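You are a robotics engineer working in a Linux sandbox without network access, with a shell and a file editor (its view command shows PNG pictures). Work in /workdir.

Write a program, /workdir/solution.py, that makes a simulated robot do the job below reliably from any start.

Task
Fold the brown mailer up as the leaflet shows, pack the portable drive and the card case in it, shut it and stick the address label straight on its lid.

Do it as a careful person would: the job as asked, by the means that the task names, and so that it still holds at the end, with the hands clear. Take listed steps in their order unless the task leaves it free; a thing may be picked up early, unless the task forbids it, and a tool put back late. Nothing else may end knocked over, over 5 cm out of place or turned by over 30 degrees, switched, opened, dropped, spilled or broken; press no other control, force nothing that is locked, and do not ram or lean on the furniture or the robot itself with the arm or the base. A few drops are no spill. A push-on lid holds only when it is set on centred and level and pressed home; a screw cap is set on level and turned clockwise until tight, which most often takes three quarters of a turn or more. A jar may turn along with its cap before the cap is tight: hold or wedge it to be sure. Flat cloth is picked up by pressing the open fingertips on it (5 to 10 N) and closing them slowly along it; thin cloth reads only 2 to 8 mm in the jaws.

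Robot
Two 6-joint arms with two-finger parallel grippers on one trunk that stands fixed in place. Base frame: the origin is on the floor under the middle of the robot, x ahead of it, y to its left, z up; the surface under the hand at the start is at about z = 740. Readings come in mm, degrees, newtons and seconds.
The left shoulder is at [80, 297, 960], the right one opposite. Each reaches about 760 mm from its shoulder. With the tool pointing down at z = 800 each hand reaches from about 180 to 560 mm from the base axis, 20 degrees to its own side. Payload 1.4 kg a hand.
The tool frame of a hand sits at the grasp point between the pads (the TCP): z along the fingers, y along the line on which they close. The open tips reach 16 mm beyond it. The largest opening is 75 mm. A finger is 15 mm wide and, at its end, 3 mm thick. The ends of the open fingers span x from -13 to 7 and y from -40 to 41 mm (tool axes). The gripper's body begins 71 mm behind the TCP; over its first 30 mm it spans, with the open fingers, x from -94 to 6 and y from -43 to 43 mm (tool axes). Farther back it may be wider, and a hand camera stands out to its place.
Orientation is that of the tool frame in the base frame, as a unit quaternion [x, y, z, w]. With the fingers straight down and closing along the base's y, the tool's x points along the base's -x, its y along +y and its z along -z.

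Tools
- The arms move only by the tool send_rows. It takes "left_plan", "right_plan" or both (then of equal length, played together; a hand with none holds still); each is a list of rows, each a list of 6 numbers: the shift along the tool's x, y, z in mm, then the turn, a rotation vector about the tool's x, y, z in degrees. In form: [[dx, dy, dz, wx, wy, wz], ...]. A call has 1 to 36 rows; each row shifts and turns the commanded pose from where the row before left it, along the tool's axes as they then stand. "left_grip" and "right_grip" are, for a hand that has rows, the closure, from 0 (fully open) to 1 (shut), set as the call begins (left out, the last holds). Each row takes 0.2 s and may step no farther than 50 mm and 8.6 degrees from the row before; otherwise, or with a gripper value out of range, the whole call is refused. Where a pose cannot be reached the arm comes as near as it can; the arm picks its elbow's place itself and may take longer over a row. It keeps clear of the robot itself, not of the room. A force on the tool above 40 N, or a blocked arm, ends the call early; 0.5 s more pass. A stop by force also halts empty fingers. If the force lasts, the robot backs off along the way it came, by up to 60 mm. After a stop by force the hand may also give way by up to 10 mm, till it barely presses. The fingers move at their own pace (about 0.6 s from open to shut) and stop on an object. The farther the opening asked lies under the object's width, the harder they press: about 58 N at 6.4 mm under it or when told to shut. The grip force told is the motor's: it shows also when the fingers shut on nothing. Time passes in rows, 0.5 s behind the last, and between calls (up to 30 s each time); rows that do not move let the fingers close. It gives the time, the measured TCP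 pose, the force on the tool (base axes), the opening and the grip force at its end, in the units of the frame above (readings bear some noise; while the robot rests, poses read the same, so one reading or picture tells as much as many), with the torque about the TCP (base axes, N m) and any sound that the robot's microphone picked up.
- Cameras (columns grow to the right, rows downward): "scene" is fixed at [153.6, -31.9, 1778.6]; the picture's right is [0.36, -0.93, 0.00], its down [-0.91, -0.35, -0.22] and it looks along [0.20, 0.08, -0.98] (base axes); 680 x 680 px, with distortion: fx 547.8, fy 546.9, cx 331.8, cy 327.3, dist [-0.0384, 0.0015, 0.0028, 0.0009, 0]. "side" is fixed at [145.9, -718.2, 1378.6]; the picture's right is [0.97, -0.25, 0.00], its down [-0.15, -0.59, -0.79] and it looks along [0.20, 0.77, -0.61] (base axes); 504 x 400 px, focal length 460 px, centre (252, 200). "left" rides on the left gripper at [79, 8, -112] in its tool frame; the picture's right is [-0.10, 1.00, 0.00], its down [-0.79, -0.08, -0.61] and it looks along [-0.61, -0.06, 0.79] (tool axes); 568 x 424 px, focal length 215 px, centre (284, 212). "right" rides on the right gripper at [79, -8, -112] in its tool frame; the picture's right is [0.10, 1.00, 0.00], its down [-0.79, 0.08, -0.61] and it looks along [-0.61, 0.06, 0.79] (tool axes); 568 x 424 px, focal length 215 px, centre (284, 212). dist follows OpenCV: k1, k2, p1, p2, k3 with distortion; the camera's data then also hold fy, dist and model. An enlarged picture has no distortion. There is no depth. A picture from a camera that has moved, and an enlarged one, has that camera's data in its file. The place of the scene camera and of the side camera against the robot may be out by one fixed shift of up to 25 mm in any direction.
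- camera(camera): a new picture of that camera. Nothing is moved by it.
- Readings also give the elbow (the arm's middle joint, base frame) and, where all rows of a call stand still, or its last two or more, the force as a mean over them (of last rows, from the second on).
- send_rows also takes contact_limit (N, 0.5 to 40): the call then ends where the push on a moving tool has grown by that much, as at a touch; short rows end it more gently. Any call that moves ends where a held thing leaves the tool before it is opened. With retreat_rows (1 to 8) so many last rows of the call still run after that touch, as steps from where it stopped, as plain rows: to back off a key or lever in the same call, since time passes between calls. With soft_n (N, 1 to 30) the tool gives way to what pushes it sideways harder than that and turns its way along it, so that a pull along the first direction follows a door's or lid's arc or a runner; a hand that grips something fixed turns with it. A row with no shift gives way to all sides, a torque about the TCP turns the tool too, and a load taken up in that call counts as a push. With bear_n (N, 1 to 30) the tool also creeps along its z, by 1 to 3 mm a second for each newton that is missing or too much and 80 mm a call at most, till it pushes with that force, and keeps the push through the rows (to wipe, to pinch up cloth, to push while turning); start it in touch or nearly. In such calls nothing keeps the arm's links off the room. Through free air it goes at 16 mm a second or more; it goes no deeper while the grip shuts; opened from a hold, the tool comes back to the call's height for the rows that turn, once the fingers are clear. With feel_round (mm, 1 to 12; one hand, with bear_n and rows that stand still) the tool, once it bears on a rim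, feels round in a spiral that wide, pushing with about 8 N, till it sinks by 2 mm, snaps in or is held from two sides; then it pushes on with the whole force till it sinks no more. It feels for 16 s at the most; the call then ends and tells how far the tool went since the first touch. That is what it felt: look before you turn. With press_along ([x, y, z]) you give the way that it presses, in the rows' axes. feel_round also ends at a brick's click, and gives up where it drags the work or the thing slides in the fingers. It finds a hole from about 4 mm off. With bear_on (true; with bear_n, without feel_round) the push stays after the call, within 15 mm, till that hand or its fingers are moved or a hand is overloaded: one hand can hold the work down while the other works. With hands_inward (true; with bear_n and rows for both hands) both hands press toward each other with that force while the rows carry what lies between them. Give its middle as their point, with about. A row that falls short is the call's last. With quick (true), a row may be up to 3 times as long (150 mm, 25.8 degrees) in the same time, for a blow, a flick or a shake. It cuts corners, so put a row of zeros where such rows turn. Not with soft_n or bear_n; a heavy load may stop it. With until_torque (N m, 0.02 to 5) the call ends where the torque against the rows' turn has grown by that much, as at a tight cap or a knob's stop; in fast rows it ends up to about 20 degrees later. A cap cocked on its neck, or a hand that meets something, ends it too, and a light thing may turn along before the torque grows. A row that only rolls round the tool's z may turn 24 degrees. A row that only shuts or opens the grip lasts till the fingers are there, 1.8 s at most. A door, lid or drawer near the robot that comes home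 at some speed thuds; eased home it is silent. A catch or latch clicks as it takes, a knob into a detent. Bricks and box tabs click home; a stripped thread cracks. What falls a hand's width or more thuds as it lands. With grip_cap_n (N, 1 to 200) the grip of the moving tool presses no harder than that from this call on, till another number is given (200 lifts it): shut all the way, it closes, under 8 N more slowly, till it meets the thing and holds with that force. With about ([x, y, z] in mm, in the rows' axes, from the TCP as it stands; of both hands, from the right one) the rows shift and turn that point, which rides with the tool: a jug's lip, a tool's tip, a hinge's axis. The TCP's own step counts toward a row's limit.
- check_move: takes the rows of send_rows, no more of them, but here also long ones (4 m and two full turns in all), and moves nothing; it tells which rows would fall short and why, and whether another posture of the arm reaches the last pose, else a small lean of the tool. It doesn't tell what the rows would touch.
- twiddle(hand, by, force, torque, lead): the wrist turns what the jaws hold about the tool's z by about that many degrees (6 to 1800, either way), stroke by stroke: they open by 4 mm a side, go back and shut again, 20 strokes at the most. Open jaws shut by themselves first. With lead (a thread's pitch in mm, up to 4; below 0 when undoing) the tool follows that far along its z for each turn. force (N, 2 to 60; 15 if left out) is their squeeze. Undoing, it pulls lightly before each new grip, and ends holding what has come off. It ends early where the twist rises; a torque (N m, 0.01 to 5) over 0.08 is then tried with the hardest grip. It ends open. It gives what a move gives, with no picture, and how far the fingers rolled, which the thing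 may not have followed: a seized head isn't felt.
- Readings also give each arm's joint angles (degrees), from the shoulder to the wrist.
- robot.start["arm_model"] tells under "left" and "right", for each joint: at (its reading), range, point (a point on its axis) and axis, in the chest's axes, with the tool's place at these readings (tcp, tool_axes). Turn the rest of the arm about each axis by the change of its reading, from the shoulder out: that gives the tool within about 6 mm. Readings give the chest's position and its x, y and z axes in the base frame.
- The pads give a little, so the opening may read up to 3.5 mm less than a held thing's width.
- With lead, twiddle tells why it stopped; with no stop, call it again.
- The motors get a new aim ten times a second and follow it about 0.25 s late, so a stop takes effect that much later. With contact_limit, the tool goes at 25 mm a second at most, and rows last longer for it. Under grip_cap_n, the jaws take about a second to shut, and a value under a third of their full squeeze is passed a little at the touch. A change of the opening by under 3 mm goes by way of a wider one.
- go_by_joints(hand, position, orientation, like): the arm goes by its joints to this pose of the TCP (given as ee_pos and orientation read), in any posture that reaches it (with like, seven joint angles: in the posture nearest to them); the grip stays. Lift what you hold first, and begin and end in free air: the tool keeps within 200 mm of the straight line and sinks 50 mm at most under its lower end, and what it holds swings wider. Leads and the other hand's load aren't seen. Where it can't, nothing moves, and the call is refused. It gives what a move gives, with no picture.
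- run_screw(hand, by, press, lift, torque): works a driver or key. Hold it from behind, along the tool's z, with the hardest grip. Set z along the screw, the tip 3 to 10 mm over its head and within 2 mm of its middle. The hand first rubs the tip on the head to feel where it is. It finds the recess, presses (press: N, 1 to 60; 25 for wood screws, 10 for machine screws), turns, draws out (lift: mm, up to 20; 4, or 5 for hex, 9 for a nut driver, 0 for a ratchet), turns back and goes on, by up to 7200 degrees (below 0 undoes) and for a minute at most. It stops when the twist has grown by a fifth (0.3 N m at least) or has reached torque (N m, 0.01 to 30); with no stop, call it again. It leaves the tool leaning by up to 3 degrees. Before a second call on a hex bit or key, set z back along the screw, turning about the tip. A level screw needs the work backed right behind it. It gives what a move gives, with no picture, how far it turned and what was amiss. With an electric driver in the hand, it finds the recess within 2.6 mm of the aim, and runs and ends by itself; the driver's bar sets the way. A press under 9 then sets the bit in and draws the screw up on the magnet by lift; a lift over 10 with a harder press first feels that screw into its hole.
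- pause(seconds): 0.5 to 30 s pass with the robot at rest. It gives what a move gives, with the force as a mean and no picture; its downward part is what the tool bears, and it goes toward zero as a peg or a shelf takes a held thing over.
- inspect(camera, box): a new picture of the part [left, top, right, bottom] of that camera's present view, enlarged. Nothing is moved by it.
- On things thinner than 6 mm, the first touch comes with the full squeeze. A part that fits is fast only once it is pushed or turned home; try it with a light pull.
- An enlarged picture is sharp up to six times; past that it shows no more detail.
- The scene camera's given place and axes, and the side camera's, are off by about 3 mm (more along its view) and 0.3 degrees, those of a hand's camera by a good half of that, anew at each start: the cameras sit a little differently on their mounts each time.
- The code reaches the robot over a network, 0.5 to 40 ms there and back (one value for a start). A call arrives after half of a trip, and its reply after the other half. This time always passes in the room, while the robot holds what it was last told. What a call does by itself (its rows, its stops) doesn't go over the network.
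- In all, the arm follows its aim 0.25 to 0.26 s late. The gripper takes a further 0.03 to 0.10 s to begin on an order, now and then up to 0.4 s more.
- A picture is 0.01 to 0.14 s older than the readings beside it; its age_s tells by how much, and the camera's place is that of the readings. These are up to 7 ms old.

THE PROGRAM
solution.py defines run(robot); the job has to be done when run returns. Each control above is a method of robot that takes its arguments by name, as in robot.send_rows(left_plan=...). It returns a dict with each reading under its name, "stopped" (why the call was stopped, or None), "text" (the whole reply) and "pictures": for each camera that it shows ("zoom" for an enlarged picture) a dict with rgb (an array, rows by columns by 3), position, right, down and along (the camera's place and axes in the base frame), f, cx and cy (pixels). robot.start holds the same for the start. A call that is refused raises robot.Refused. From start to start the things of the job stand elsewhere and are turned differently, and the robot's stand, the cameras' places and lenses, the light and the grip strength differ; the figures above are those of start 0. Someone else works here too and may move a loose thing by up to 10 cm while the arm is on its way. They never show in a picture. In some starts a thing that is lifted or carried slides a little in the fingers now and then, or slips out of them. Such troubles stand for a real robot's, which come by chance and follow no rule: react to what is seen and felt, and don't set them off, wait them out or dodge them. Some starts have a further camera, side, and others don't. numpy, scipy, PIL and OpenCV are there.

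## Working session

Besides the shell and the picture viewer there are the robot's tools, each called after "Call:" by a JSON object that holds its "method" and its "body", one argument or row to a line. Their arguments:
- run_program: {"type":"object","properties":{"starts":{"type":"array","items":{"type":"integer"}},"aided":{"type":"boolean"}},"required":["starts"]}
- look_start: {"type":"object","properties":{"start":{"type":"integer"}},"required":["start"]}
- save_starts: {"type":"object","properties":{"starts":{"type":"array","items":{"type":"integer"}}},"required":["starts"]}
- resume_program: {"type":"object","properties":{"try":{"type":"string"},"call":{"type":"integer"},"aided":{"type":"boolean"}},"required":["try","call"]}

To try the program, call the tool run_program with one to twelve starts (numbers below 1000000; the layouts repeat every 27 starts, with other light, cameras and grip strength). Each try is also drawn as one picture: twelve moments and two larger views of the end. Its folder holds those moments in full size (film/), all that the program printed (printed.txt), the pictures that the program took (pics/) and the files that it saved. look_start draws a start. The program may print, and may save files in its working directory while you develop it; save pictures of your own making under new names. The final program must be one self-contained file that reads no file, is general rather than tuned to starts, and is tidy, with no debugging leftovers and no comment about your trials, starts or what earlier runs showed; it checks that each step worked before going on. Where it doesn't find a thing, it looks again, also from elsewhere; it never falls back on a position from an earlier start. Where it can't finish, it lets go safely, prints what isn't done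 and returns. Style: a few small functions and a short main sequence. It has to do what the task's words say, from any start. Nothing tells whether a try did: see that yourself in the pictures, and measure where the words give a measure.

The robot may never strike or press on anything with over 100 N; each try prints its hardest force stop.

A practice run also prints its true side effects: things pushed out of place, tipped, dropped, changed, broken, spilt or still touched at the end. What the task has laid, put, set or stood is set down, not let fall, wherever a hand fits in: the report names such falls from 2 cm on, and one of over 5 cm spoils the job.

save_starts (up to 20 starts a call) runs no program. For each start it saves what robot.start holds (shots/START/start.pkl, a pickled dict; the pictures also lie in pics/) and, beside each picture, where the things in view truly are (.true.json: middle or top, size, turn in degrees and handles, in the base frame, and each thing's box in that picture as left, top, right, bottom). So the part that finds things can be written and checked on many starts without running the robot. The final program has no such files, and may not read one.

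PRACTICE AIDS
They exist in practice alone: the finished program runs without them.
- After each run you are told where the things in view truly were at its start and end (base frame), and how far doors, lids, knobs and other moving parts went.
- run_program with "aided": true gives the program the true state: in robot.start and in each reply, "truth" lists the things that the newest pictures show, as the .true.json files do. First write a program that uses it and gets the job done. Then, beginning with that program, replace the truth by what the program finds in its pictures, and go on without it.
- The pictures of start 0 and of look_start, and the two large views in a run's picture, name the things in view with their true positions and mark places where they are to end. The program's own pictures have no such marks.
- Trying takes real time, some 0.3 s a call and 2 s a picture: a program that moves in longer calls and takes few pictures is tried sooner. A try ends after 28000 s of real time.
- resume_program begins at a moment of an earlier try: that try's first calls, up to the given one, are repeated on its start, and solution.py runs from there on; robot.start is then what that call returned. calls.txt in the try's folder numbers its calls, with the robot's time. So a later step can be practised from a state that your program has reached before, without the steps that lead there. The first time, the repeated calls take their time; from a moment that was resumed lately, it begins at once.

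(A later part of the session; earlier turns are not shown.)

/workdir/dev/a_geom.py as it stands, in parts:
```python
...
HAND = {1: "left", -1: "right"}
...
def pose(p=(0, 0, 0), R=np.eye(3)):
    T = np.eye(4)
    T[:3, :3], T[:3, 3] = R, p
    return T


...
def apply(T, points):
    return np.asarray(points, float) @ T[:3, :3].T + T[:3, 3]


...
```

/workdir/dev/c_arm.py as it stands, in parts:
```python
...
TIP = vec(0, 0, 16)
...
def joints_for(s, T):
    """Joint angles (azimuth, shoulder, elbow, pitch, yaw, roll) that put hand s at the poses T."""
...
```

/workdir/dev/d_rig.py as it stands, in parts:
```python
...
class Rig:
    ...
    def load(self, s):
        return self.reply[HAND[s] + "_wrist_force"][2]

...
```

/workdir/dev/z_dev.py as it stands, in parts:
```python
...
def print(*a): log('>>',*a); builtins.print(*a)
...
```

View /workdir/m.png

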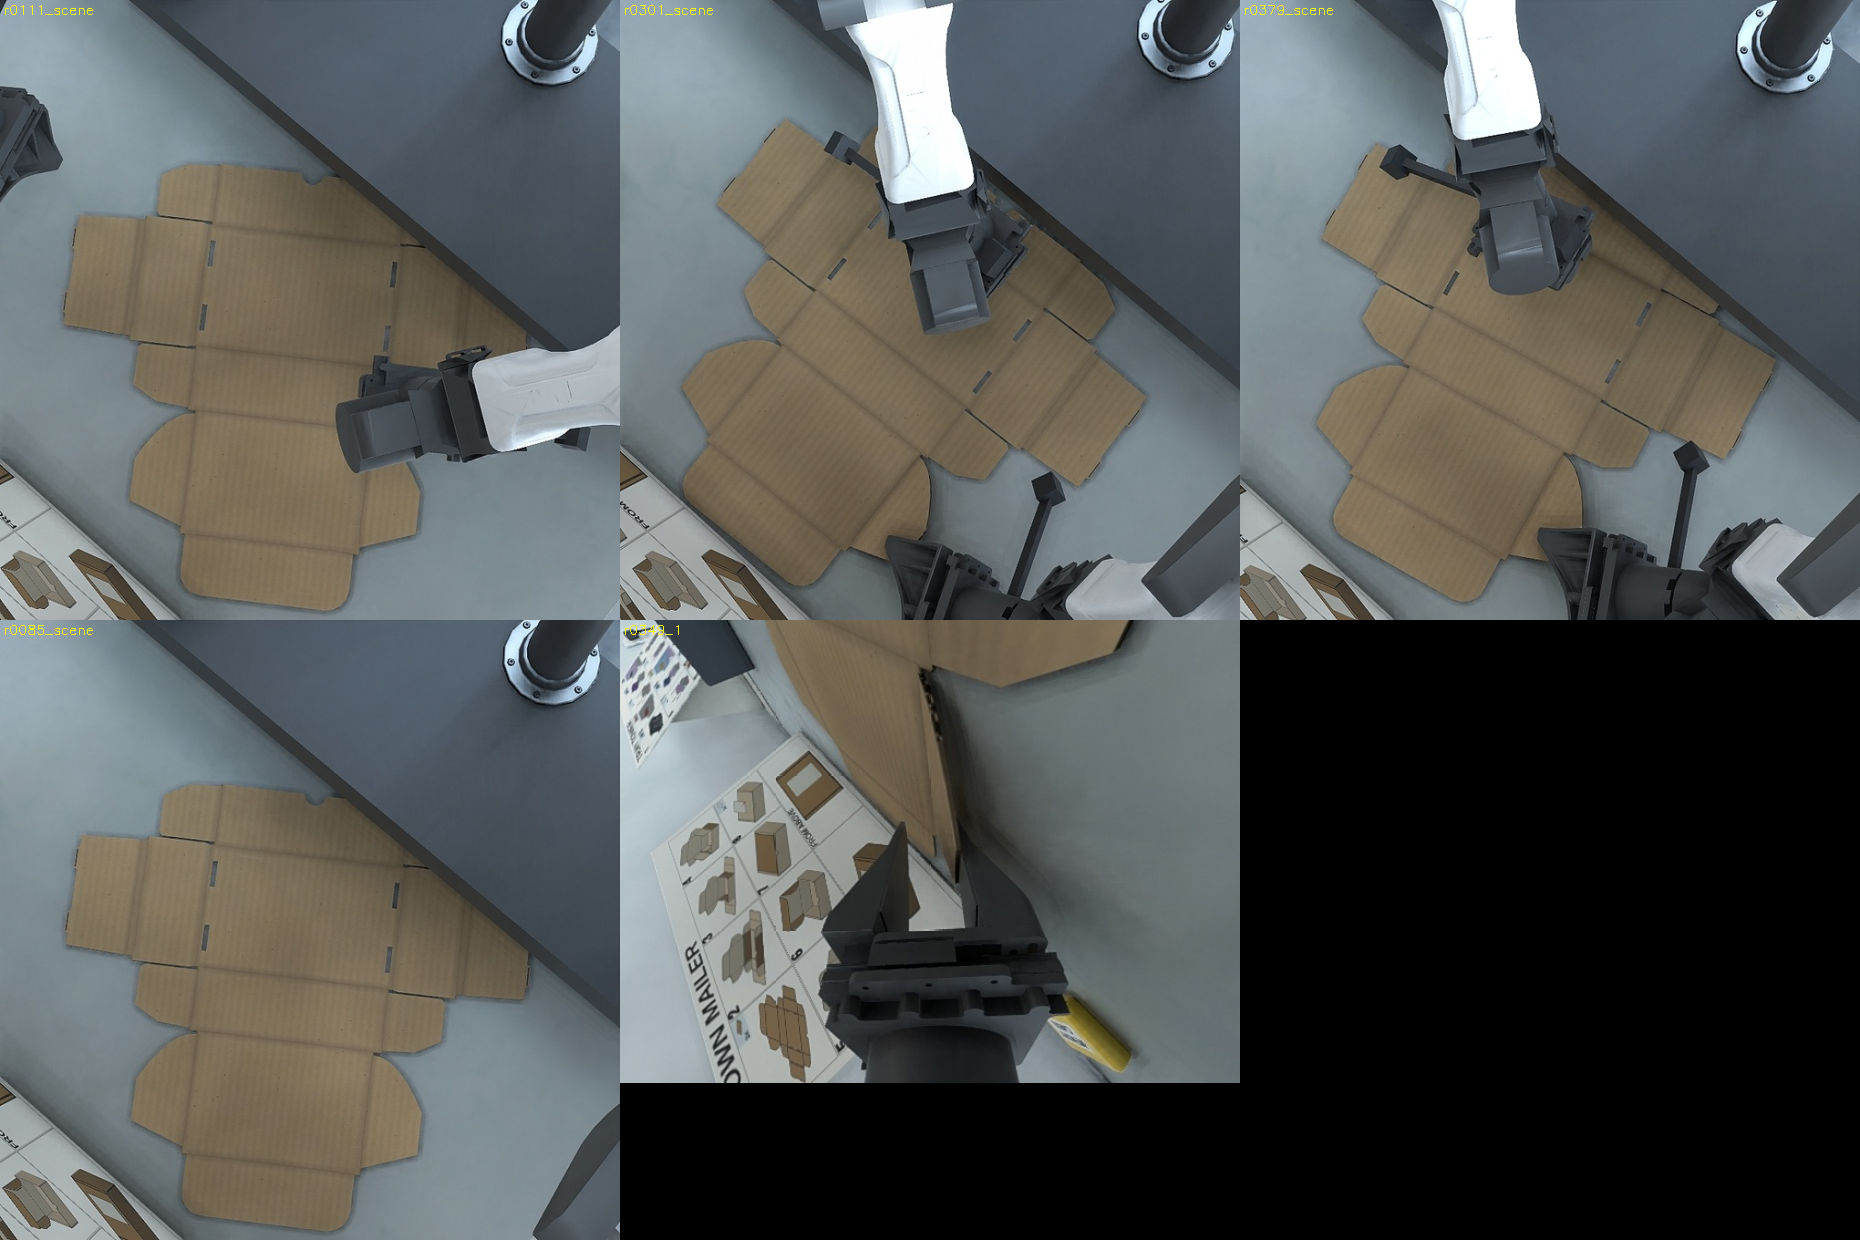

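```bash
cd /workdir; cat > t.py <<'E'
import glob,pickle,re,sys,numpy as np
exec(open('dev/a_geom.py').read()); exec(open('dev/b_see.py').read()); exec(open('dev/c_arm.py').read())
np.set_printoptions(precision=1,suppress=True,linewidth=200)
for st in (7,9,12,14,0,10):
    print('start',st)
    fs=sorted(glob.glob(f'runs/079_start{st}/ck_[0-9]*.pkl'),key=lambda f:int(re.findall(r'\d+',f)[-1]))
    for f in fs[:14]:
        d=pickle.load(open(f,'rb')); r=d['reply']; o=[]
        for s in HAND:
            T=pose(r[HAND[s]+'_ee_pos'],Rotation.from_quat(r[HAND[s]+'_orientation']).as_matrix()); A=d['aim'][s]
            o+=[apply(T,TIP)-apply(A,TIP),(joints_for(s,T[None])-joints_for(s,A[None]))[0]]
        print(d['n'],*o,d['unsure'])
E
python3 t.py
```

```text
start 7
33 [1.6 0.8 0.3] [-0.1  0.4 -0.7  0.5 -0.3  0.4] [-0.7  1.2  1. ] [ 0.2 -0.4  0.2 -0.1  0.1  0.7] set()
107 [-4.3 -0.2 -6.7] [-0.5  0.6  0.8 -0.5 -0.9 -1.1] [ 2.7 -0.5  2.7] [ 0.1  0.2 -1.   0.6  0.3  0.4] {1, -1}
119 [-0.3  1.4 -4. ] [-0.1  0.4  0.3 -0.5 -0.6  0.2] [-1.5  1.4  0.8] [ 0.3 -0.3  0.2  0.2  0.1  0.4] set()
157 [-1.7  1.  -3.1] [-0.2  0.3  0.2  0.1 -0.6  0.1] [-1.5  1.9 -0.5] [ 0.4 -0.4  0.6 -0.4 -0.   0. ] set()
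195 [-3.9  1.6 -4.3] [-0.   0.   0.8 -0.2 -0.4  0.2] [ 0.8 -0.4 -0.5] [-0.   0.1  0.  -0.2 -0.  -0.4] set()
223 [-1.1  0.8 -4.4] [-0.1  0.3  0.5 -0.6 -0.6 -0.3] [ 0.7  0.  -0.6] [ 0.1 -0.1  0.1 -0.4  0.1 -0.1] set()
257 [ 1.   2.2 -5.7] [ 0.3  1.   0.2 -0.7 -0.3  0.2] [-0.8  2.2 -1.4] [ 0.4 -0.4  0.9 -1.   0.1  0.9] set()
289 [ 0.  -1.5 -1.8] [-0.5  0.4 -0.1 -0.2 -0.6 -0.7] [-3.4  1.7  0.9] [ 0.3 -1.2  1.1 -0.5  0.2  0.8] set()
309 [-0.1 -0.2 -0.5] [ 0.   0.4 -0.4  0.4 -0.  -0.3] [ 1.5 -2.2  0.7] [-0.1  0.  -0.4  0.3  0.4 -0.5] set()
337 [-0.8  1.   1.7] [ 0.   0.1 -0.7  1.2 -0.3  0. ] [ 2.2 -0.5  0.8] [ 0.2 -0.1 -0.3 -0.1  0.3 -0.3] set()
367 [-1.2 -0.4  0.2] [-0.   0.3 -0.4  0.7  0.  -0.5] [ 0.9 -0.6  0.1] [ 0.2 -0.1 -0.1 -0.1  0.5 -0.3] set()
start 9
32 [-0.2  0.7 -0.7] [-0.   0.2 -0.1  0.1 -0.3  0. ] [ 0.9 -0.4 -0.3] [-0.1  0.5 -0.6  0.6  0.   0. ] set()
62 [-1.1  0.1 -2.9] [ 0.1  0.1  0.6 -0.5 -0.1  0. ] [ 1.4  0.8 -0.5] [ 0.1  0.4 -0.4  0.1  0.2  0.2] set()
104 [ 0.7  1.3 -0.4] [ 0.2  0.2 -0.2  0.1 -0.   0.2] [ 1.  -1.4 -0.1] [-0.1  0.  -0.1 -0.1  0.2 -0.4] set()
134 [-1.   2.1 -1. ] [ 0.2  0.   0.1  0.2 -0.2  0.9] [ 2.7 -0.8 -0.6] [ 0.   0.7 -0.9  0.4  0.3 -0.4] set()
209 [-0.   0.3 -0.8] [ 0.  -0.   0.2 -0.3 -0.1 -0. ] [ 1.6 -0.8  2.5] [-0.  -0.  -0.7  0.6  0.2 -0.1] set()
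240 [ 1.1 -0.8  0.1] [-0.   0.4 -0.5  0.3  0.4  0.4] [ 0.3 -0.3  0. ] [ 0.2 -0.2  0.1 -0.2  0.5  0.1] set()
271 [ 0.2 -1.2 -0.3] [-0.   0.3 -0.2  0.2  0.5  0.5] [ 0.5 -0.3  0.7] [ 0.1 -0.4  0.2 -0.2  0.3 -0.2] set()
307 [-0.8 -1.  -0.3] [-0.1  0.1  0.   0.2  0.2  0.7] [0.9 1.2 1.3] [ 0.3  0.1 -0.6  0.4  0.1 -0.1] set()
329 [-1.8  0.4 -0.5] [ 0.  -0.4  0.7 -0.3  0.   0.5] [1.9 0.2 1.1] [ 0.1  0.4 -0.9  0.6  0.1 -0.1] set()
362 [-1.2 -1.4 -1.1] [-0.2  0.1  0.1  0.1  0.1  0.2] [0.2 0.7 0.6] [ 0.2  0.1 -0.3  0.3  0.1 -0.1] set()
384 [-0.6 -0.6 -0. ] [-0.2 -0.1  0.1  0.1 -0.2  0.5] [ 0.6 -0.7  1.8] [-0.1 -0.2 -0.2  0.2 -0.  -0.5] set()
405 [ 0.3 -1.4  0.1] [-0.2  0.1 -0.1  0.1  0.1  0. ] [ 1.8 -0.7  1. ] [-0.   0.1 -0.5  0.2  0.3  0.2] set()
426 [-0.8 -1.6 -0.3] [-0.2 -0.   0.1  0.   0.2  0.5] [1.2 0.7 2.5] [ 0.2 -0.1 -0.5  0.5  0.3  0.2] set()
460 [ 0.7 -1.1 -0.6] [-0.4  0.   0.  -0.2 -0.2  0.1] [-0.2 -0.7  1.2] [ 0.  -0.1 -0.3  0.6  0.2 -0.1] set()
start 12
32 [0.9 1.1 0.5] [ 0.1  0.1 -0.3  0.3 -0.1  0.1] [-1.4 -0.7  0.5] [-0.1 -0.3  0.2  0.1  0.3 -0. ] set()
105 [-2.  -1.   0.7] [-0.3 -0.2  0.1  0.2 -0.  -0. ] [-1.2  0.7  1.1] [ 0.1 -0.5  0.3 -0.1  0.3  0.6] set()
141 [ 0.2 -1.5  0.2] [-0.3  0.3 -0.4  0.3 -0.2 -0. ] [ 0.5 -1.9  0.8] [-0.3 -0.1 -0.2  0.2  0.1 -0.4] set()
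170 [ 2.  -1.1  0.3] [-0.2  0.7 -1.   0.6 -0.1  0. ] [-0.3 -0.1  0.9] [ 0.1 -0.2 -0.   0.2  0.2  0.1] set()
241 [ 0.8 -3.5  2. ] [-0.6 -0.1 -0.3 -0.1 -0.5 -1.2] [-0.8 -0.6 -0. ] [-0.1 -0.2  0.2 -0.1  0.1  0.2] set()
278 [-1.4 -5.1  1.1] [-1.  -0.2  0.  -0.2 -0.5 -1.6] [ 1.8 -0.5  0.3] [ 0.2  0.1 -0.3 -0.1  0.5  0.6] set()
309 [-1.8 -4.5  2.2] [-0.7 -0.6  0.3 -0.4 -0.1 -1.4] [-0.4 -1.3  1. ] [-0.2  0.1 -0.3  0.5  0.1 -0.2] set()
340 [-2.1 -3.4  0.8] [-0.6 -0.4  0.4 -0.3  0.  -0.9] [-0.   0.   0.6] [ 0.1 -0.3  0.1 -0.2  0.2  0.4] set()
382 [-3.  -2.5  1.7] [-0.5 -0.6  0.4  0.1 -0.2 -0.9] [ 0.6 -1.   1.5] [-0.1 -0.  -0.4  0.5  0.1 -0.3] set()
402 [-1.8 -2.8  2.8] [-0.6 -0.8  0.4 -0.1 -0.4 -0.9] [ 1.2 -0.5 -0.4] [-0.1  0.4 -0.4  0.1 -0.1 -0.1] set()
434 [-2.8 -4.   1.6] [-0.7 -0.8  0.8 -0.5 -0.  -1. ] [ 0.1 -1.1 -0.6] [-0.2  0.1  0.1 -0.1 -0.  -0.1] set()
454 [-2.8 -2.9  2.5] [-0.5 -1.1  0.9 -0.5 -0.1 -1.2] [ 0.9 -1.5  0.3] [-0.2  0.1 -0.2  0.1  0.1  0. ] set()
474 [-2.9 -3.2  2.9] [-0.5 -1.1  0.8 -0.4 -0.1 -1.1] [ 0.  -0.7  0.6] [ 0.  -0.3  0.1 -0.2  0.4  0.5] set()
510 [-1.4 -3.4  1.7] [-0.7 -0.6  0.3 -0.2 -0.4 -1. ] [ 1.1 -0.4  0.7] [ 0.1  0.1 -0.4  0.2  0.4  0.3] set()
start 14
32 [-1.3 -0.  -0.3] [-0.   0.1 -0.1  0.4  0.1  0.3] [-1.2 -0.5 -2.4] [ 0.  -0.   0.5 -0.5  0.3  0.3] set()
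63 [ 0.5 -1.5  0.2] [-0.3  0.  -0.1 -0.1 -0.4 -0.5] [-1.8 -0.3  0.4] [-0.1 -0.5  0.7 -0.3  0.   0.3] set()
105 [-0.9 -0.8  0. ] [-0.2 -0.   0.   0.1  0.   0.1] [ 0.7 -1.   0.8] [-0.  -0.2 -0.  -0.1  0.2 -0.1] set()
143 [ 0.2 -2.3 -0.2] [-0.3  0.1 -0.1 -0.2 -0.1 -0.6] [ 0.7 -0.4 -0.6] [ 0.2  0.  -0.  -0.3  0.6  0.6] set()
213 [-2.8 -2.4 -0.1] [-0.5 -0.5  0.7 -0.5 -0.4 -0.9] [-0.3 -0.3  0.7] [-0.  -0.1  0.   0.   0.2  0.4] set()
244 [-1.3 -2.1  1. ] [-0.2 -0.1  0.   0.1  0.1 -0.6] [-1.6 -0.6  0.1] [-0.  -0.4  0.5 -0.2  0.2  0. ] set()
275 [-2.1 -3.5  1.7] [-0.5 -0.3  0.1  0.1 -0.  -0.8] [ 0.1 -2.7  0.6] [-0.3  0.1 -0.4  0.4  0.3 -0.3] set()
303 [-1.8 -2.7  1. ] [-0.5 -0.5  0.4 -0.2 -0.2 -0.6] [ 0.6 -1.7  1.2] [-0.1  0.1 -0.5  0.5  0.2 -0.3] set()
324 [-2.1 -2.9  2.6] [-0.7 -0.9  0.5 -0.2 -0.5 -0.9] [-0.1 -0.   0.5] [ 0.1 -0.1 -0.1  0.1  0.2  0.2] set()
345 [-1.8 -2.5  2.9] [-0.5 -0.7  0.2  0.1 -0.2 -0.6] [ 0.2 -0.7  1.2] [-0.1  0.1 -0.4  0.5 -0.  -0.2] set()
378 [-3.5 -2.9  0.3] [-0.5 -0.4  0.5  0.1 -0.2 -0.7] [ 0.1 -0.9  0.4] [-0.  -0.  -0.1  0.1  0.2 -0.2] set()
398 [-3.8 -3.5  2.6] [-0.5 -1.   0.8 -0.2  0.1 -0.9] [ 0.3 -2.9  0.1] [-0.4 -0.1  0.  -0.   0.2 -0. ] set()
428 [-2.8 -2.5  2.1] [-0.6 -0.8  0.6 -0.1 -0.4 -0.6] [-0.  -1.7  1.4] [-0.1 -0.1 -0.3  0.5  0.2 -0.4] set()
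448 [-3.2 -4.2  3.8] [-0.6 -1.   0.5  0.   0.2 -0.7] [-0.6 -0.8  1. ] [-0.1 -0.3  0.1  0.1  0.2  0.1] set()
start 0
32 [-0.2  1.1  1. ] [ 0.1  0.1 -0.4  0.6 -0.2  0.3] [ 1.6  0.3 -0.1] [ 0.1  0.2 -0.3 -0.1  0.3  0.4] set()
118 [0.4 1.4 0.6] [ 0.   0.1 -0.3  0.3 -0.5 -0.2] [-1.5 -0.9  1.1] [-0.1 -0.3  0.   0.5 -0.1 -0.2] set()
154 [-0.3  0.8  0.6] [-0.  -0.  -0.2  0.4 -0.3  0. ] [-1.1 -0.4 -0.3] [ 0.  -0.3  0.3 -0.1  0.2  0.1] set()
187 [-0.2  0.6  1.4] [-0.  -0.  -0.4  0.6 -0.2  0.3] [ 0.1 -0.2  0.4] [-0.1 -0.  -0.1  0.1 -0.   0. ] set()
218 [-0.1  1.5  0.8] [ 0.2  0.  -0.3  0.5 -0.1  0.1] [-0.1 -0.1  0.7] [-0.  -0.  -0.1  0.2  0.   0.1] set()
255 [0.6 0.8 1.2] [-0.2 -0.1 -0.4  0.4 -0.7 -0.5] [-0.1  1.  -0.5] [ 0.1 -0.3  0.5 -0.6 -0.   0.5] set()
291 [ 1.9 -0.3  1.7] [-0.1  0.2 -0.6  0.3 -0.2 -0.6] [0.1 0.5 0.1] [ 0.  -0.1  0.2 -0.2 -0.1  0.3] set()
320 [-0.2 -0.9  2. ] [-0.1 -0.3 -0.2  0.3  0.  -0.7] [-0.6  0.5 -0.3] [ 0.1 -0.2  0.3 -0.2  0.1  0.2] set()
350 [ 0.7 -0.3  2.6] [-0.2 -0.1 -0.5  0.6 -0.3 -0.6] [-0.6  0.7  0.3] [ 0.3 -0.3  0.2 -0.1  0.4  0.3] set()
381 [-0.4 -0.5  2.1] [-0.3 -0.2 -0.3  0.5 -0.4 -0.4] [-0.5  0.5  0.6] [ 0.2  0.  -0.3  0.4  0.3 -0. ] set()
414 [-1.4 -0.4  2.1] [-0.3 -0.5 -0.   0.4 -0.6 -0.7] [-0.8  0.3  0.7] [ 0.1 -0.1 -0.1  0.3  0.1  0.2] set()
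435 [-0.7 -0.1  2.6] [-0.1 -0.2 -0.4  0.7 -0.3 -0.2] [-0.5  1.2  0.8] [ 0.1 -0.  -0.1  0.2 -0.2  0.2] set()
456 [-0.4 -1.   4. ] [-0.4 -0.2 -0.7  1.  -0.4 -0.5] [-0.3  1.7  1. ] [ 0.2 -0.2  0.  -0.  -0.1  0.1] set()
477 [ 0.2 -0.8  4.4] [-0.4 -0.4 -0.6  0.9 -0.5 -0.4] [1.2 1.9 1.4] [ 0.3  0.2 -0.6  0.3  0.1  0.2] set()
start 10
32 [0.1 1.7 0.8] [ 0.1  0.1 -0.5  0.8 -0.3  0.6] [ 1.3 -1.2 -1. ] [-0.2  0.1  0.  -0.4  0.1  0.2] set()
95 [ 1.5  1.7 -0.6] [ 0.4  0.5 -0.5  0.4  0.2  0.4] [ 0.8 -1.3  0.6] [-0.1  0.3 -0.6  0.5  0.3  0. ] set()
122 [0.  1.  0.5] [ 0.2  0.  -0.1  0.3  0.2  0.5] [ 0.3 -0.5 -0.3] [ 0.   0.  -0.  -0.   0.1 -0.2] set()
161 [0.5 1.3 0.8] [ 0.3  0.1 -0.3  0.4  0.1  0. ] [ 0.7 -1.2 -0. ] [-0.1  0.2 -0.3  0.2  0.2 -0.1] set()
199 [-0.7  0.7  1.5] [ 0.1 -0.4  0.1  0.2 -0.  -0.2] [ 1.7  1.1 -1.6] [ 0.2  0.6 -0.3 -0.2  0.1  0.4] set()
230 [-0.2 -0.3 -1.2] [ 0.1  0.2  0.2 -0.2  0.2 -0.1] [ 1.4  0.1 -1.7] [ 0.1  0.2  0.1 -0.5  0.2  0.1] set()
261 [-1.   1.2 -1.4] [ 0.3 -0.1  0.5 -0.3  0.2  0.2] [ 1.8 -2.7  0.8] [-0.5  0.2 -0.4  0.3 -0.1 -0.6] set()
298 [-1.9  0.  -0.9] [ 0.  -0.2  0.6 -0.3  0.1 -0. ] [ 1.5 -1.   0.7] [-0.1  0.4 -0.8  0.6  0.1 -0.3] set()
320 [-1.1  0.5  0.1] [ 0.2 -0.4  0.6 -0.4  0.3  0.2] [ 1.7 -1.4  0.3] [-0.2  0.6 -0.8  0.6 -0.1 -0.5] set()
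354 [-1.8 -0.1 -0.2] [ 0.1 -0.2  0.3  0.1  0.2  0.3] [ 1.7 -0.6  0. ] [-0.   0.6 -0.9  0.6  0.  -0.4] set()
375 [0.1 0.1 2. ] [ 0.3 -0.1 -0.2  0.3  0.5 -0. ] [ 1.9 -1.1  0.6] [-0.1  0.2 -0.4  0.1  0.  -0.2] set()
395 [-0.9 -0.2  0.9] [ 0.3 -0.1  0.2  0.1  0.8  0.4] [ 2.3 -0.2  1. ] [-0.   0.1 -0.5  0.   0.   0.1] set()
427 [-0.5  1.7 -0.3] [ 0.3 -0.   0.1  0.   0.2  0.6] [ 3.1 -1.3  0.1] [-0.2  0.7 -1.1  0.7  0.  -0.7] set()
446 [-1.1  0.1 -0.2] [ 0.2 -0.4  0.6 -0.5  0.2 -0.5] [ 1.4 -1.   1.2] [-0.2  0.2 -0.6  0.6 -0.  -0.3] set()
```

```bash
cd /workdir; grep -v -E "survey/calibrate|  [0-9]+ short|touched short|at edge| push [0-9]" runs/079_start9/log.txt | cut -c1-200
```

```text
== 0 finding the things 0 t=0 real 0 cpu 0
2 mailer 1 0.66 [386.  164.  -25.5] true ([392.0, 158.0, 741.0], -116.0)
34 leaflet 1 0.80 [739.  14.   0.] true []
36 drive 1 0.93 [354.7 428.7  18. ] true ([354.0, 428.0, 749.0], -162.0)
38 card case 1 0.00 [114.5 -61.5 114. ] true ([674.0, 297.0, 748.0], -25.0)
39 card case scene 0.83 [674.  294.7 -25. ] true ([674.0, 297.0, 748.0], -25.0)
41 label -1 0.90 [ 418.  -328.7   26. ] true ([420.0, -326.0, 815.0], -66.0)
== 1 making room 41 t=50 real 53 cpu 9
41 drive goal 27.41 [580. 404.   0.] true ([354.0, 428.0, 749.0], -162.0)
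43 drive 1 0.83 [354.7 428.1  18. ] true ([354.0, 428.0, 749.0], -162.0)
46 gripped l at -153 227 5 44 -20 -19 lag 1 0 0 F 0 0 -1 w 53.7
55 set l at 59 304 3 26 -25 -12 lag 1 -0 -3 F -0 0 1 w 62.3
58 drive 1 0.59 [578.1 405.3   0. ] true ([579.0, 407.0, 749.0], -180.0)
62 look clear_bench q0.98 box 394 157 -26 err 2 -1 0  
== 2 raising the front and back walls 62 t=73 real 71 cpu 11
81 towed 1 l at 5 143 -0 -92 -6 14 lag -30 -5 -5 F 4 -0 8 w 0.0
81 towed r at -2 142 2 -90 3 17 lag 11 8 -5 F -4 1 6 w 0.0
95 towed 13 l at 3 139 0 -90 -0 16 lag -1 4 -2 F 1 -1 11 w 0.0
95 towed r at -2 141 1 -90 -3 12 lag -13 -11 -5 F -0 3 8 w 0.0
104 look lift_wing/bring q0.99 box 383 44 -3 err 1 -0 0  
123 towed 0 l at 2 140 -0 -91 -1 15 lag -6 2 -3 F 1 -0 12 w 0.0
123 towed r at -2 141 2 -90 -0 15 lag -3 2 -4 F 1 -2 10 w 0.0
125 towed 1 l at -1 143 -0 -90 -2 12 lag -9 -12 -3 F 2 3 10 w 0.0
125 towed r at 1 139 2 -90 1 18 lag 1 12 -4 F -3 -3 9 w 0.0
134 look lift_wing/bring q0.99 box 384 34 -1 err 0 -0 0  
146 look lift_wing/hold_down q0.98 box 388 35 -0 err 1 -1 -0  
209 look raise_walls/tip_front q0.98 box 388 35 -0 err 1 -1 -0  
219 look tip_front/hold_down q0.98 box 388 35 -0 err 1 -1 -0  
222   at wing F[0, 17] w[30.1, 0.0]  box 388 35 -0 err 1 -1 -0 wL=33 
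223 pinched l at 202 95 14 10 -25 49 lag 1 -0 2 F -2 1 0 w 2.6
229   tipped F[0, 17] w[2.4, 0.0]  box 388 35 -0 err 30 -1 1 TILT58 front=58 back=4 
240 look raise_walls q0.96 box 382 35 4 err 1 -0 0  
249 look lift_back/hold_down q0.95 box 382 35 4 err 1 -0 0 front=28 back=0 
252   at wing F[1, 21] w[29.5, 0.0]  box 382 35 4 err 1 -0 0  
253 pinched l at 203 94 14 10 -25 49 lag 0 0 2 F 1 1 -1 w 2.4
261   up F[3, 22] w[2.5, 0.0]  box 382 35 4 err 1 -0 0 wL=-3 back=97 
271 look raise_walls q0.93 box 382 34 4 err 0 -1 0 wL=16 
288 towed 0 l at -6 140 0 -90 0 16 lag 2 2 -3 F -2 -1 9 w 0.0
288 towed r at 3 138 3 -91 -2 16 lag -8 5 -4 F 1 -1 8 w 0.0
298 towed 9 l at 1 139 -0 -91 -2 17 lag -12 7 -3 F 3 -1 9 w 0.0
298 towed r at -1 140 2 -88 5 14 lag 21 -4 -4 F -5 0 9 w 0.0
307 look set_front/bring q0.94 box 406 30 -0 err 0 -1 -0  
317 look set_front/hold_down q0.91 box 406 30 -0 err -0 -1 -0 back=48 
320   over F[12, 18] w[0.0, 0.0]  box 406 30 -0 err -2 -2 2 front=141 feL=-11 feR=-11 
329 look raise_walls q0.90 box 409 32 -2 err 1 -0 0 feL=-6 feR=-6 
339 look set_back/hold_down q0.90 box 409 32 -2 err 1 -0 0  
342   at wing F[0, 14] w[41.3, 74.9]  box 409 32 -2 err 1 -0 0  
343 pinched l at 148 100 102 -30 -23 62 lag 4 2 -0 F -0 -1 1 w 2.7
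352   over F[3, 17] w[2.8, 75.0]  box 409 32 -2 err 1 1 0 wL=-28 beR=-7 beL=-7 lid=12 
362 look raise_walls q0.84 box 409 30 -2 err 0 -1 -0 feL=-6(seen -2) wL=3 beR=-1 
372 look set_front/hold_down q0.87 box 410 31 -2 err -0 -0 0 back=82 front=85(seen 76) lid=1 
375   over F[12, 24] w[0.0, 0.3]  box 410 31 -2 err -0 -0 0 front=145 feR=-20 feL=-20 
384 look raise_walls q0.91 box 410 31 -2 err 0 -0 -0 feL=-13 feR=-13 
== 3 turning the ears in 384 t=543 real 675 cpu 32
394 look pin_floor/hold_down q0.92 box 410 31 -2 err 0 -0 -0 front=87 
397   over F[2, 18] w[0.0, 0.3]  box 410 31 -2 err 0 -0 -0 beL=131 back=80 
405 look turn_ears q0.91 box 410 30 -2 err 0 -1 -0  
415 look pin_floor/hold_down q0.89 box 411 30 -2 err 1 -1 -0 beL=78 
418   over F[-1, 17] w[0.0, 0.3]  box 411 30 -2 err -14 11 10 feL=12 front=96 
426 look turn_ears q0.86 box 427 19 -13 err 1 -1 0 feL=12(seen 84) feR=-13(seen -9) 
446 towed 0 l at 11 127 -0 -92 -3 19 lag -15 15 -5 F 3 -4 10 w 0.0
446 towed r at -2 152 2 -90 -1 13 lag -2 -8 -4 F 0 3 5 w 0.3
451 towed 4 l at -2 139 -1 -93 -6 14 lag -31 -4 -5 F 4 2 9 w 0.0
451 towed r at -1 139 2 -89 2 16 lag 10 4 -7 F -2 -2 10 w 0.3
460 look turn_ear/bring q0.91 box 407 146 -3 err 0 -1 0 feL=12(seen 84) 
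479 towed 0 l at 7 127 0 -92 -2 18 lag -10 13 -4 F 2 -3 10 w 0.0
479 towed r at 1 150 2 -90 -1 13 lag -6 -6 -5 F -2 4 7 w 0.3
482 towed 2 l at 0 140 0 -92 -4 18 lag -22 12 -4 F 4 -3 7 w 0.0
482 towed r at -2 139 2 -90 0 14 lag 2 -6 -6 F -3 2 9 w 0.3
491 look turn_ear/bring q0.91 box 402 158 -1 err 0 -2 -0 feL=12(seen 84) 
500 look pin_floor/hold_down q0.91 box 403 159 -1 err 1 -1 -0 front=87 feL=12(seen 84) back=73 
503   over F[25, 1] w[0.0, 0.3]  box 403 159 -1 err 1 -1 -0 beR=136 back=78 
511 look turn_ears q0.90 box 403 159 -1 err 0 -1 -0 feL=11(seen 84) beR=81 
521 look pin_floor/hold_down q0.89 box 404 159 -1 err 1 -1 -0 feL=11(seen 84) 
524   over F[17, 10] w[0.0, 0.3]  box 404 159 -1 err -16 -15 -10 feR=15 front=96 
532 look turn_ears q0.83 box 421 172 10 err -0 -1 0 feL=11(seen 84) feR=16(seen -1) 
551 towed 0 l at 5 138 -0 -91 -1 15 lag -9 3 -3 F 2 -1 12 w 0.0
551 towed r at 13 141 3 -91 -4 16 lag -18 3 -8 F 3 -1 4 w 0.3
557 towed 5 l at -4 138 -0 -89 3 11 lag 14 -12 -2 F -4 3 8 w 0.0
557 towed r at -1 141 2 -91 -3 18 lag -17 16 -11 F -1 -0 10 w 0.3
566 look turn_ear/bring q0.85 box 408 165 5 err 0 -0 -0 feR=16(seen -1) feL=11(seen 84) 
584 towed 0 l at -0 138 -0 -90 -1 15 lag -4 3 -3 F 2 -1 13 w 0.0
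584 towed r at 13 140 3 -91 -3 16 lag -18 4 -6 F 4 -0 4 w 0.3
590 towed 5 l at -5 139 -0 -89 3 13 lag 16 -7 -1 F -4 3 10 w 0.0
590 towed r at 1 141 2 -91 -4 18 lag -21 13 -9 F 3 -2 8 w 0.3
599 look turn_ear/bring q0.87 box 406 164 4 err 1 -1 -0 feR=16(seen -1) feL=11(seen 84) 
608 look pin_floor/hold_down q0.89 box 406 164 4 err -0 0 -0 front=87(seen 74) feL=11(seen 84) 
611   over F[22, 12] w[0.0, 0.3]  box 406 164 4 err -14 -14 -6 feR=30 front=94 back=74 
619 look turn_ears q0.83 box 421 177 11 err 0 -1 -0 feL=11(seen 85) feR=18(seen -2) 
638 towed 0 l at 3 137 -1 -91 -2 16 lag -8 4 -3 F -1 -2 14 w 0.0
638 towed r at 17 140 3 -91 -4 16 lag -22 4 -7 F 2 2 5 w 0.3
642 towed 3 l at -6 138 -1 -90 1 11 lag 9 -14 -1 F -2 4 7 w 0.0
642 towed r at -1 143 2 -90 -1 18 lag -11 13 -9 F -2 -0 8 w 0.3
651 look turn_ear/bring q0.83 box 414 168 7 err 0 -1 0 feR=13(seen -1) feL=11(seen 85) 
670 towed 0 l at 1 137 -1 -91 -1 15 lag -5 4 -3 F 1 -1 16 w 0.0
670 towed r at 11 140 3 -91 -3 16 lag -16 5 -7 F 3 -1 3 w 0.3
674 towed 3 l at -5 138 0 -90 1 12 lag 8 -8 -1 F -3 2 5 w 0.0
674 towed r at 1 141 2 -91 -4 18 lag -20 12 -9 F 3 -2 8 w 0.3
683 look turn_ear/bring q0.84 box 411 165 6 err -0 -1 -0 feR=13(seen -1) feL=11(seen 85) 
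702 towed 0 l at -0 139 -1 -91 -1 16 lag -4 2 -3 F 0 -1 17 w 0.0
702 towed r at 13 140 3 -91 -3 16 lag -18 5 -7 F 4 -1 4 w 0.3
708 towed 5 l at -5 139 -0 -90 2 12 lag 13 -9 -0 F -3 3 5 w 0.0
708 towed r at 1 139 2 -91 -3 17 lag -18 12 -10 F 0 -2 8 w 0.3
717 look turn_ear/bring q0.84 box 408 165 5 err 0 -0 -0 feR=13(seen -0) feL=11(seen 85) 
735 towed 0 l at -2 139 -1 -90 -1 15 lag -2 2 -2 F 1 -1 16 w 0.0
735 towed r at 11 140 3 -91 -3 16 lag -16 5 -7 F 4 -1 3 w 0.3
741 towed 5 l at -6 140 -1 -90 3 12 lag 16 -11 1 F -5 4 9 w 0.0
741 towed r at 1 140 2 -91 -3 17 lag -17 10 -10 F 2 -0 8 w 0.3
750 look turn_ear/bring q0.86 box 407 164 4 err -0 -1 0 feR=13(seen -1) feL=11(seen 85) 
758 look pin_floor/hold_down q0.88 box 407 164 4 err -0 -1 0 front=86(seen 74) feL=11(seen 85) 
761   over F[27, 13] w[0.0, 0.3]  box 407 164 4 err -14 -12 -7 feR=30 front=94 
769 look turn_ears q0.83 box 423 175 12 err -0 -1 -0 feR=19(seen 81) feL=11(seen 85) 
== 4 closing the side walls 769 t=1135 real 1468 cpu 59
787 towed 0 l at 3 137 -1 -91 -2 16 lag -7 4 -2 F 1 -0 19 w 0.0
787 towed r at 13 139 3 -91 -3 16 lag -18 5 -7 F 5 -2 2 w 0.3
796 towed 8 l at -2 137 -0 -89 4 11 lag 21 -13 1 F -3 4 8 w 0.0
796 towed r at 0 143 2 -89 4 12 lag 16 -13 -8 F -5 4 8 w 0.3
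805 look curl_side/bring q0.86 box 418 170 9 err -1 -1 0 feL=11(seen 85) feR=14(seen 82) 
823 towed 0 l at 2 137 -1 -90 -1 16 lag -6 4 -2 F 1 -2 19 w 0.0
823 towed r at 10 141 4 -91 -3 16 lag -15 3 -8 F 5 -2 3 w 0.3
829 towed 5 l at -6 139 -1 -89 2 10 lag 15 -18 1 F -0 5 10 w 0.0
829 towed r at 0 141 2 -91 -3 18 lag -18 13 -11 F 2 -2 8 w 0.3
838 look curl_side/bring q0.86 box 414 167 8 err -1 -1 -0 feR=14(seen 82) feL=11(seen 85) 
856 towed 0 l at -0 138 -1 -90 -1 16 lag -4 3 -2 F -0 -1 21 w 0.0
856 towed r at 9 140 4 -91 -2 16 lag -14 4 -7 F 5 -2 2 w 0.3
863 towed 6 l at -7 140 -0 -89 4 11 lag 21 -14 2 F -5 5 10 w 0.0
863 towed r at 1 140 2 -91 -3 17 lag -18 13 -11 F 2 -2 7 w 0.3
872 look curl_side/bring q0.86 box 412 166 7 err -1 -1 -0 feR=14(seen 82) feL=11(seen 85) 
890 towed 0 l at -1 138 -1 -90 -1 15 lag -3 3 -2 F -0 -1 22 w 0.0
890 towed r at 9 140 4 -91 -2 16 lag -14 4 -7 F 5 -2 3 w 0.3
896 towed 5 l at -6 140 0 -89 3 12 lag 17 -9 2 F -2 3 7 w 0.0
896 towed r at 2 140 2 -91 -2 16 lag -13 8 -10 F 0 0 8 w 0.3
905 look curl_side/bring q0.85 box 410 165 6 err -1 -1 -0 feR=14(seen 82) feL=11(seen 85) 
  TXT 911 hold_down/plant stopped in row 4 (left hand): the force on the tool passed its limit at 43 N (the readings are from after the stop); the commanded pose is now the measured one
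>> <lambda>: stopped in row 4 (left hand): the force on the tool passed its limit at 43 N (the readings are from after the stop); the commanded pose is now the measured one
912 stuck  box 410 165 6 err -4 0 -0 front=79 
920 look close_sides/close_side q0.85 box 413 167 6 err 0 -1 -0 iR=0(seen 7) feR=14(seen 82) tR=0(seen -6) feL=11(seen 85) 
937 towed 0 l at -4 142 -1 -90 1 15 lag 0 -1 -2 F 0 -1 23 w 0.2
937 towed r at 15 140 3 -91 -4 16 lag -20 5 -7 F 4 -1 5 w 0.0
940 towed 2 l at -10 144 -0 -90 1 13 lag 6 -8 1 F -2 3 10 w 0.2
940 towed r at -1 139 2 -91 -5 18 lag -22 16 -8 F 2 -2 9 w 0.0
949 look curl_side/bring q0.85 box 409 165 4 err -1 -1 0 iR=0(seen 7) feR=14(seen 81) feL=11(seen 84) tR=0(seen -6) 
965 towed 0 l at -6 142 -1 -90 1 15 lag 2 -2 -2 F -1 -1 23 w 0.2
965 towed r at 12 139 3 -91 -4 16 lag -17 5 -7 F 5 -1 6 w 0.0
968 towed 2 l at -11 144 -0 -90 2 13 lag 8 -7 3 F -1 2 8 w 0.2
968 towed r at -1 138 2 -91 -5 18 lag -23 15 -9 F 4 -2 7 w 0.0
977 look curl_side/bring q0.85 box 407 164 3 err -0 -1 0 iR=0(seen 7) feR=14(seen 81) feL=11(seen 84) tR=0(seen -6) 
  TXT 982 hold_down/plant stopped in row 4 (left hand): the force on the tool passed its limit at 48 N (the readings are from after the stop); the commanded pose is now the measured one
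>> <lambda>: stopped in row 4 (left hand): the force on the tool passed its limit at 48 N (the readings are from after the stop); the commanded pose is now the measured one
983 stuck  box 407 164 3 err -1 1 0  
991 look close_sides/close_side q0.86 box 407 164 4 err -1 -0 -0 iR=0(seen 8) feR=14(seen 81) tR=0(seen -6) feL=11(seen 84) 
  TXT 996 hold_down/plant stopped in row 4 (left hand): the force on the tool passed its limit at 40 N (the readings are from after the stop); the commanded pose is now the measured one
>> <lambda>: stopped in row 4 (left hand): the force on the tool passed its limit at 40 N (the readings are from after the stop); the commanded pose is now the measured one
997 stuck  box 407 164 4 err -3 -0 1  
1005 look close_sides/close_side q0.86 box 408 165 3 err -0 -1 0 iR=0(seen 7) feR=14(seen 81) tR=0(seen -7) feL=11(seen 84) 
  F 1011 hold_down/plant [-7  2 37] [0 0 0]
1013 look pin_floor/hold_down q0.89 box 408 165 3 err -1 -1 0 feL=11(seen 84) iR=0(seen 7) feR=14(seen 81) 
  F 1014 curl_side/scoop_up [-6  1 35] [-2 -2  0]
  F 1015 scoop_up/scoop [-7  1 36] [-1 -1  0]
  F 1017 scoop_up/scoop [-6  2 35] [-1  0  1]
  F 1018 scoop_up/scoop [-7  2 35] [-1  0  2]
  F 1019 scoop_up/scoop [-6  2 35] [-2  0  2]
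  F 1022 scoop_up/scoop [-6  8 34] [ -2 -13  12]
  F 1024 scoop_up/scoop [-6  8 35] [  1 -12   8]
  F 1025 scoop_up/scoop [-7  7 35] [  3 -10   2]
  F 1026 scoop_up/scoop [-6  9 36] [  2 -12  -1]
  F 1027 scoop_up/scoop [-5  8 34] [  0 -11  -2]
  F 1028 scoop_up/scoop [-6  8 34] [ -3 -13   2]
  F 1029 scoop_up/scoop [-5  9 34] [  0 -14   4]
  F 1030 scoop_up/scoop [-6  8 34] [  0 -13   6]
  F 1032 scoop_up/scoop [-7  2 38] [ 0  0 -2]
  F 1033 curl_side/scoop_up [-8  3 37] [ 0  1 -1]
1039 look close_sides/close_side q0.86 box 409 165 3 err -0 -1 0 iR=16 feR=14(seen 80) feL=11(seen 84) 
  F 1045 hold_down/plant [-8  3 38] [1 0 0]
1047 look pin_floor/hold_down q0.87 box 409 165 3 err 0 -1 0 feL=11(seen 84) feR=14(seen 80) 
  TXT 1048 close_side/sweep_side stopped in row 7 (left hand): the force on the tool passed its limit at 41 N (the readings are from after the stop); the commanded pose is now the measured one
>> <lambda>: stopped in row 7 (left hand): the force on the tool passed its limit at 41 N (the readings are from after the stop); the commanded pose is now the measured one
1049 stuck  box 409 165 3 err -2 1 0  
1050 end  box 409 165 3 err -2 1 0  
>> Not done: closing the side walls dev: too many failures call 1050 real 1882
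```

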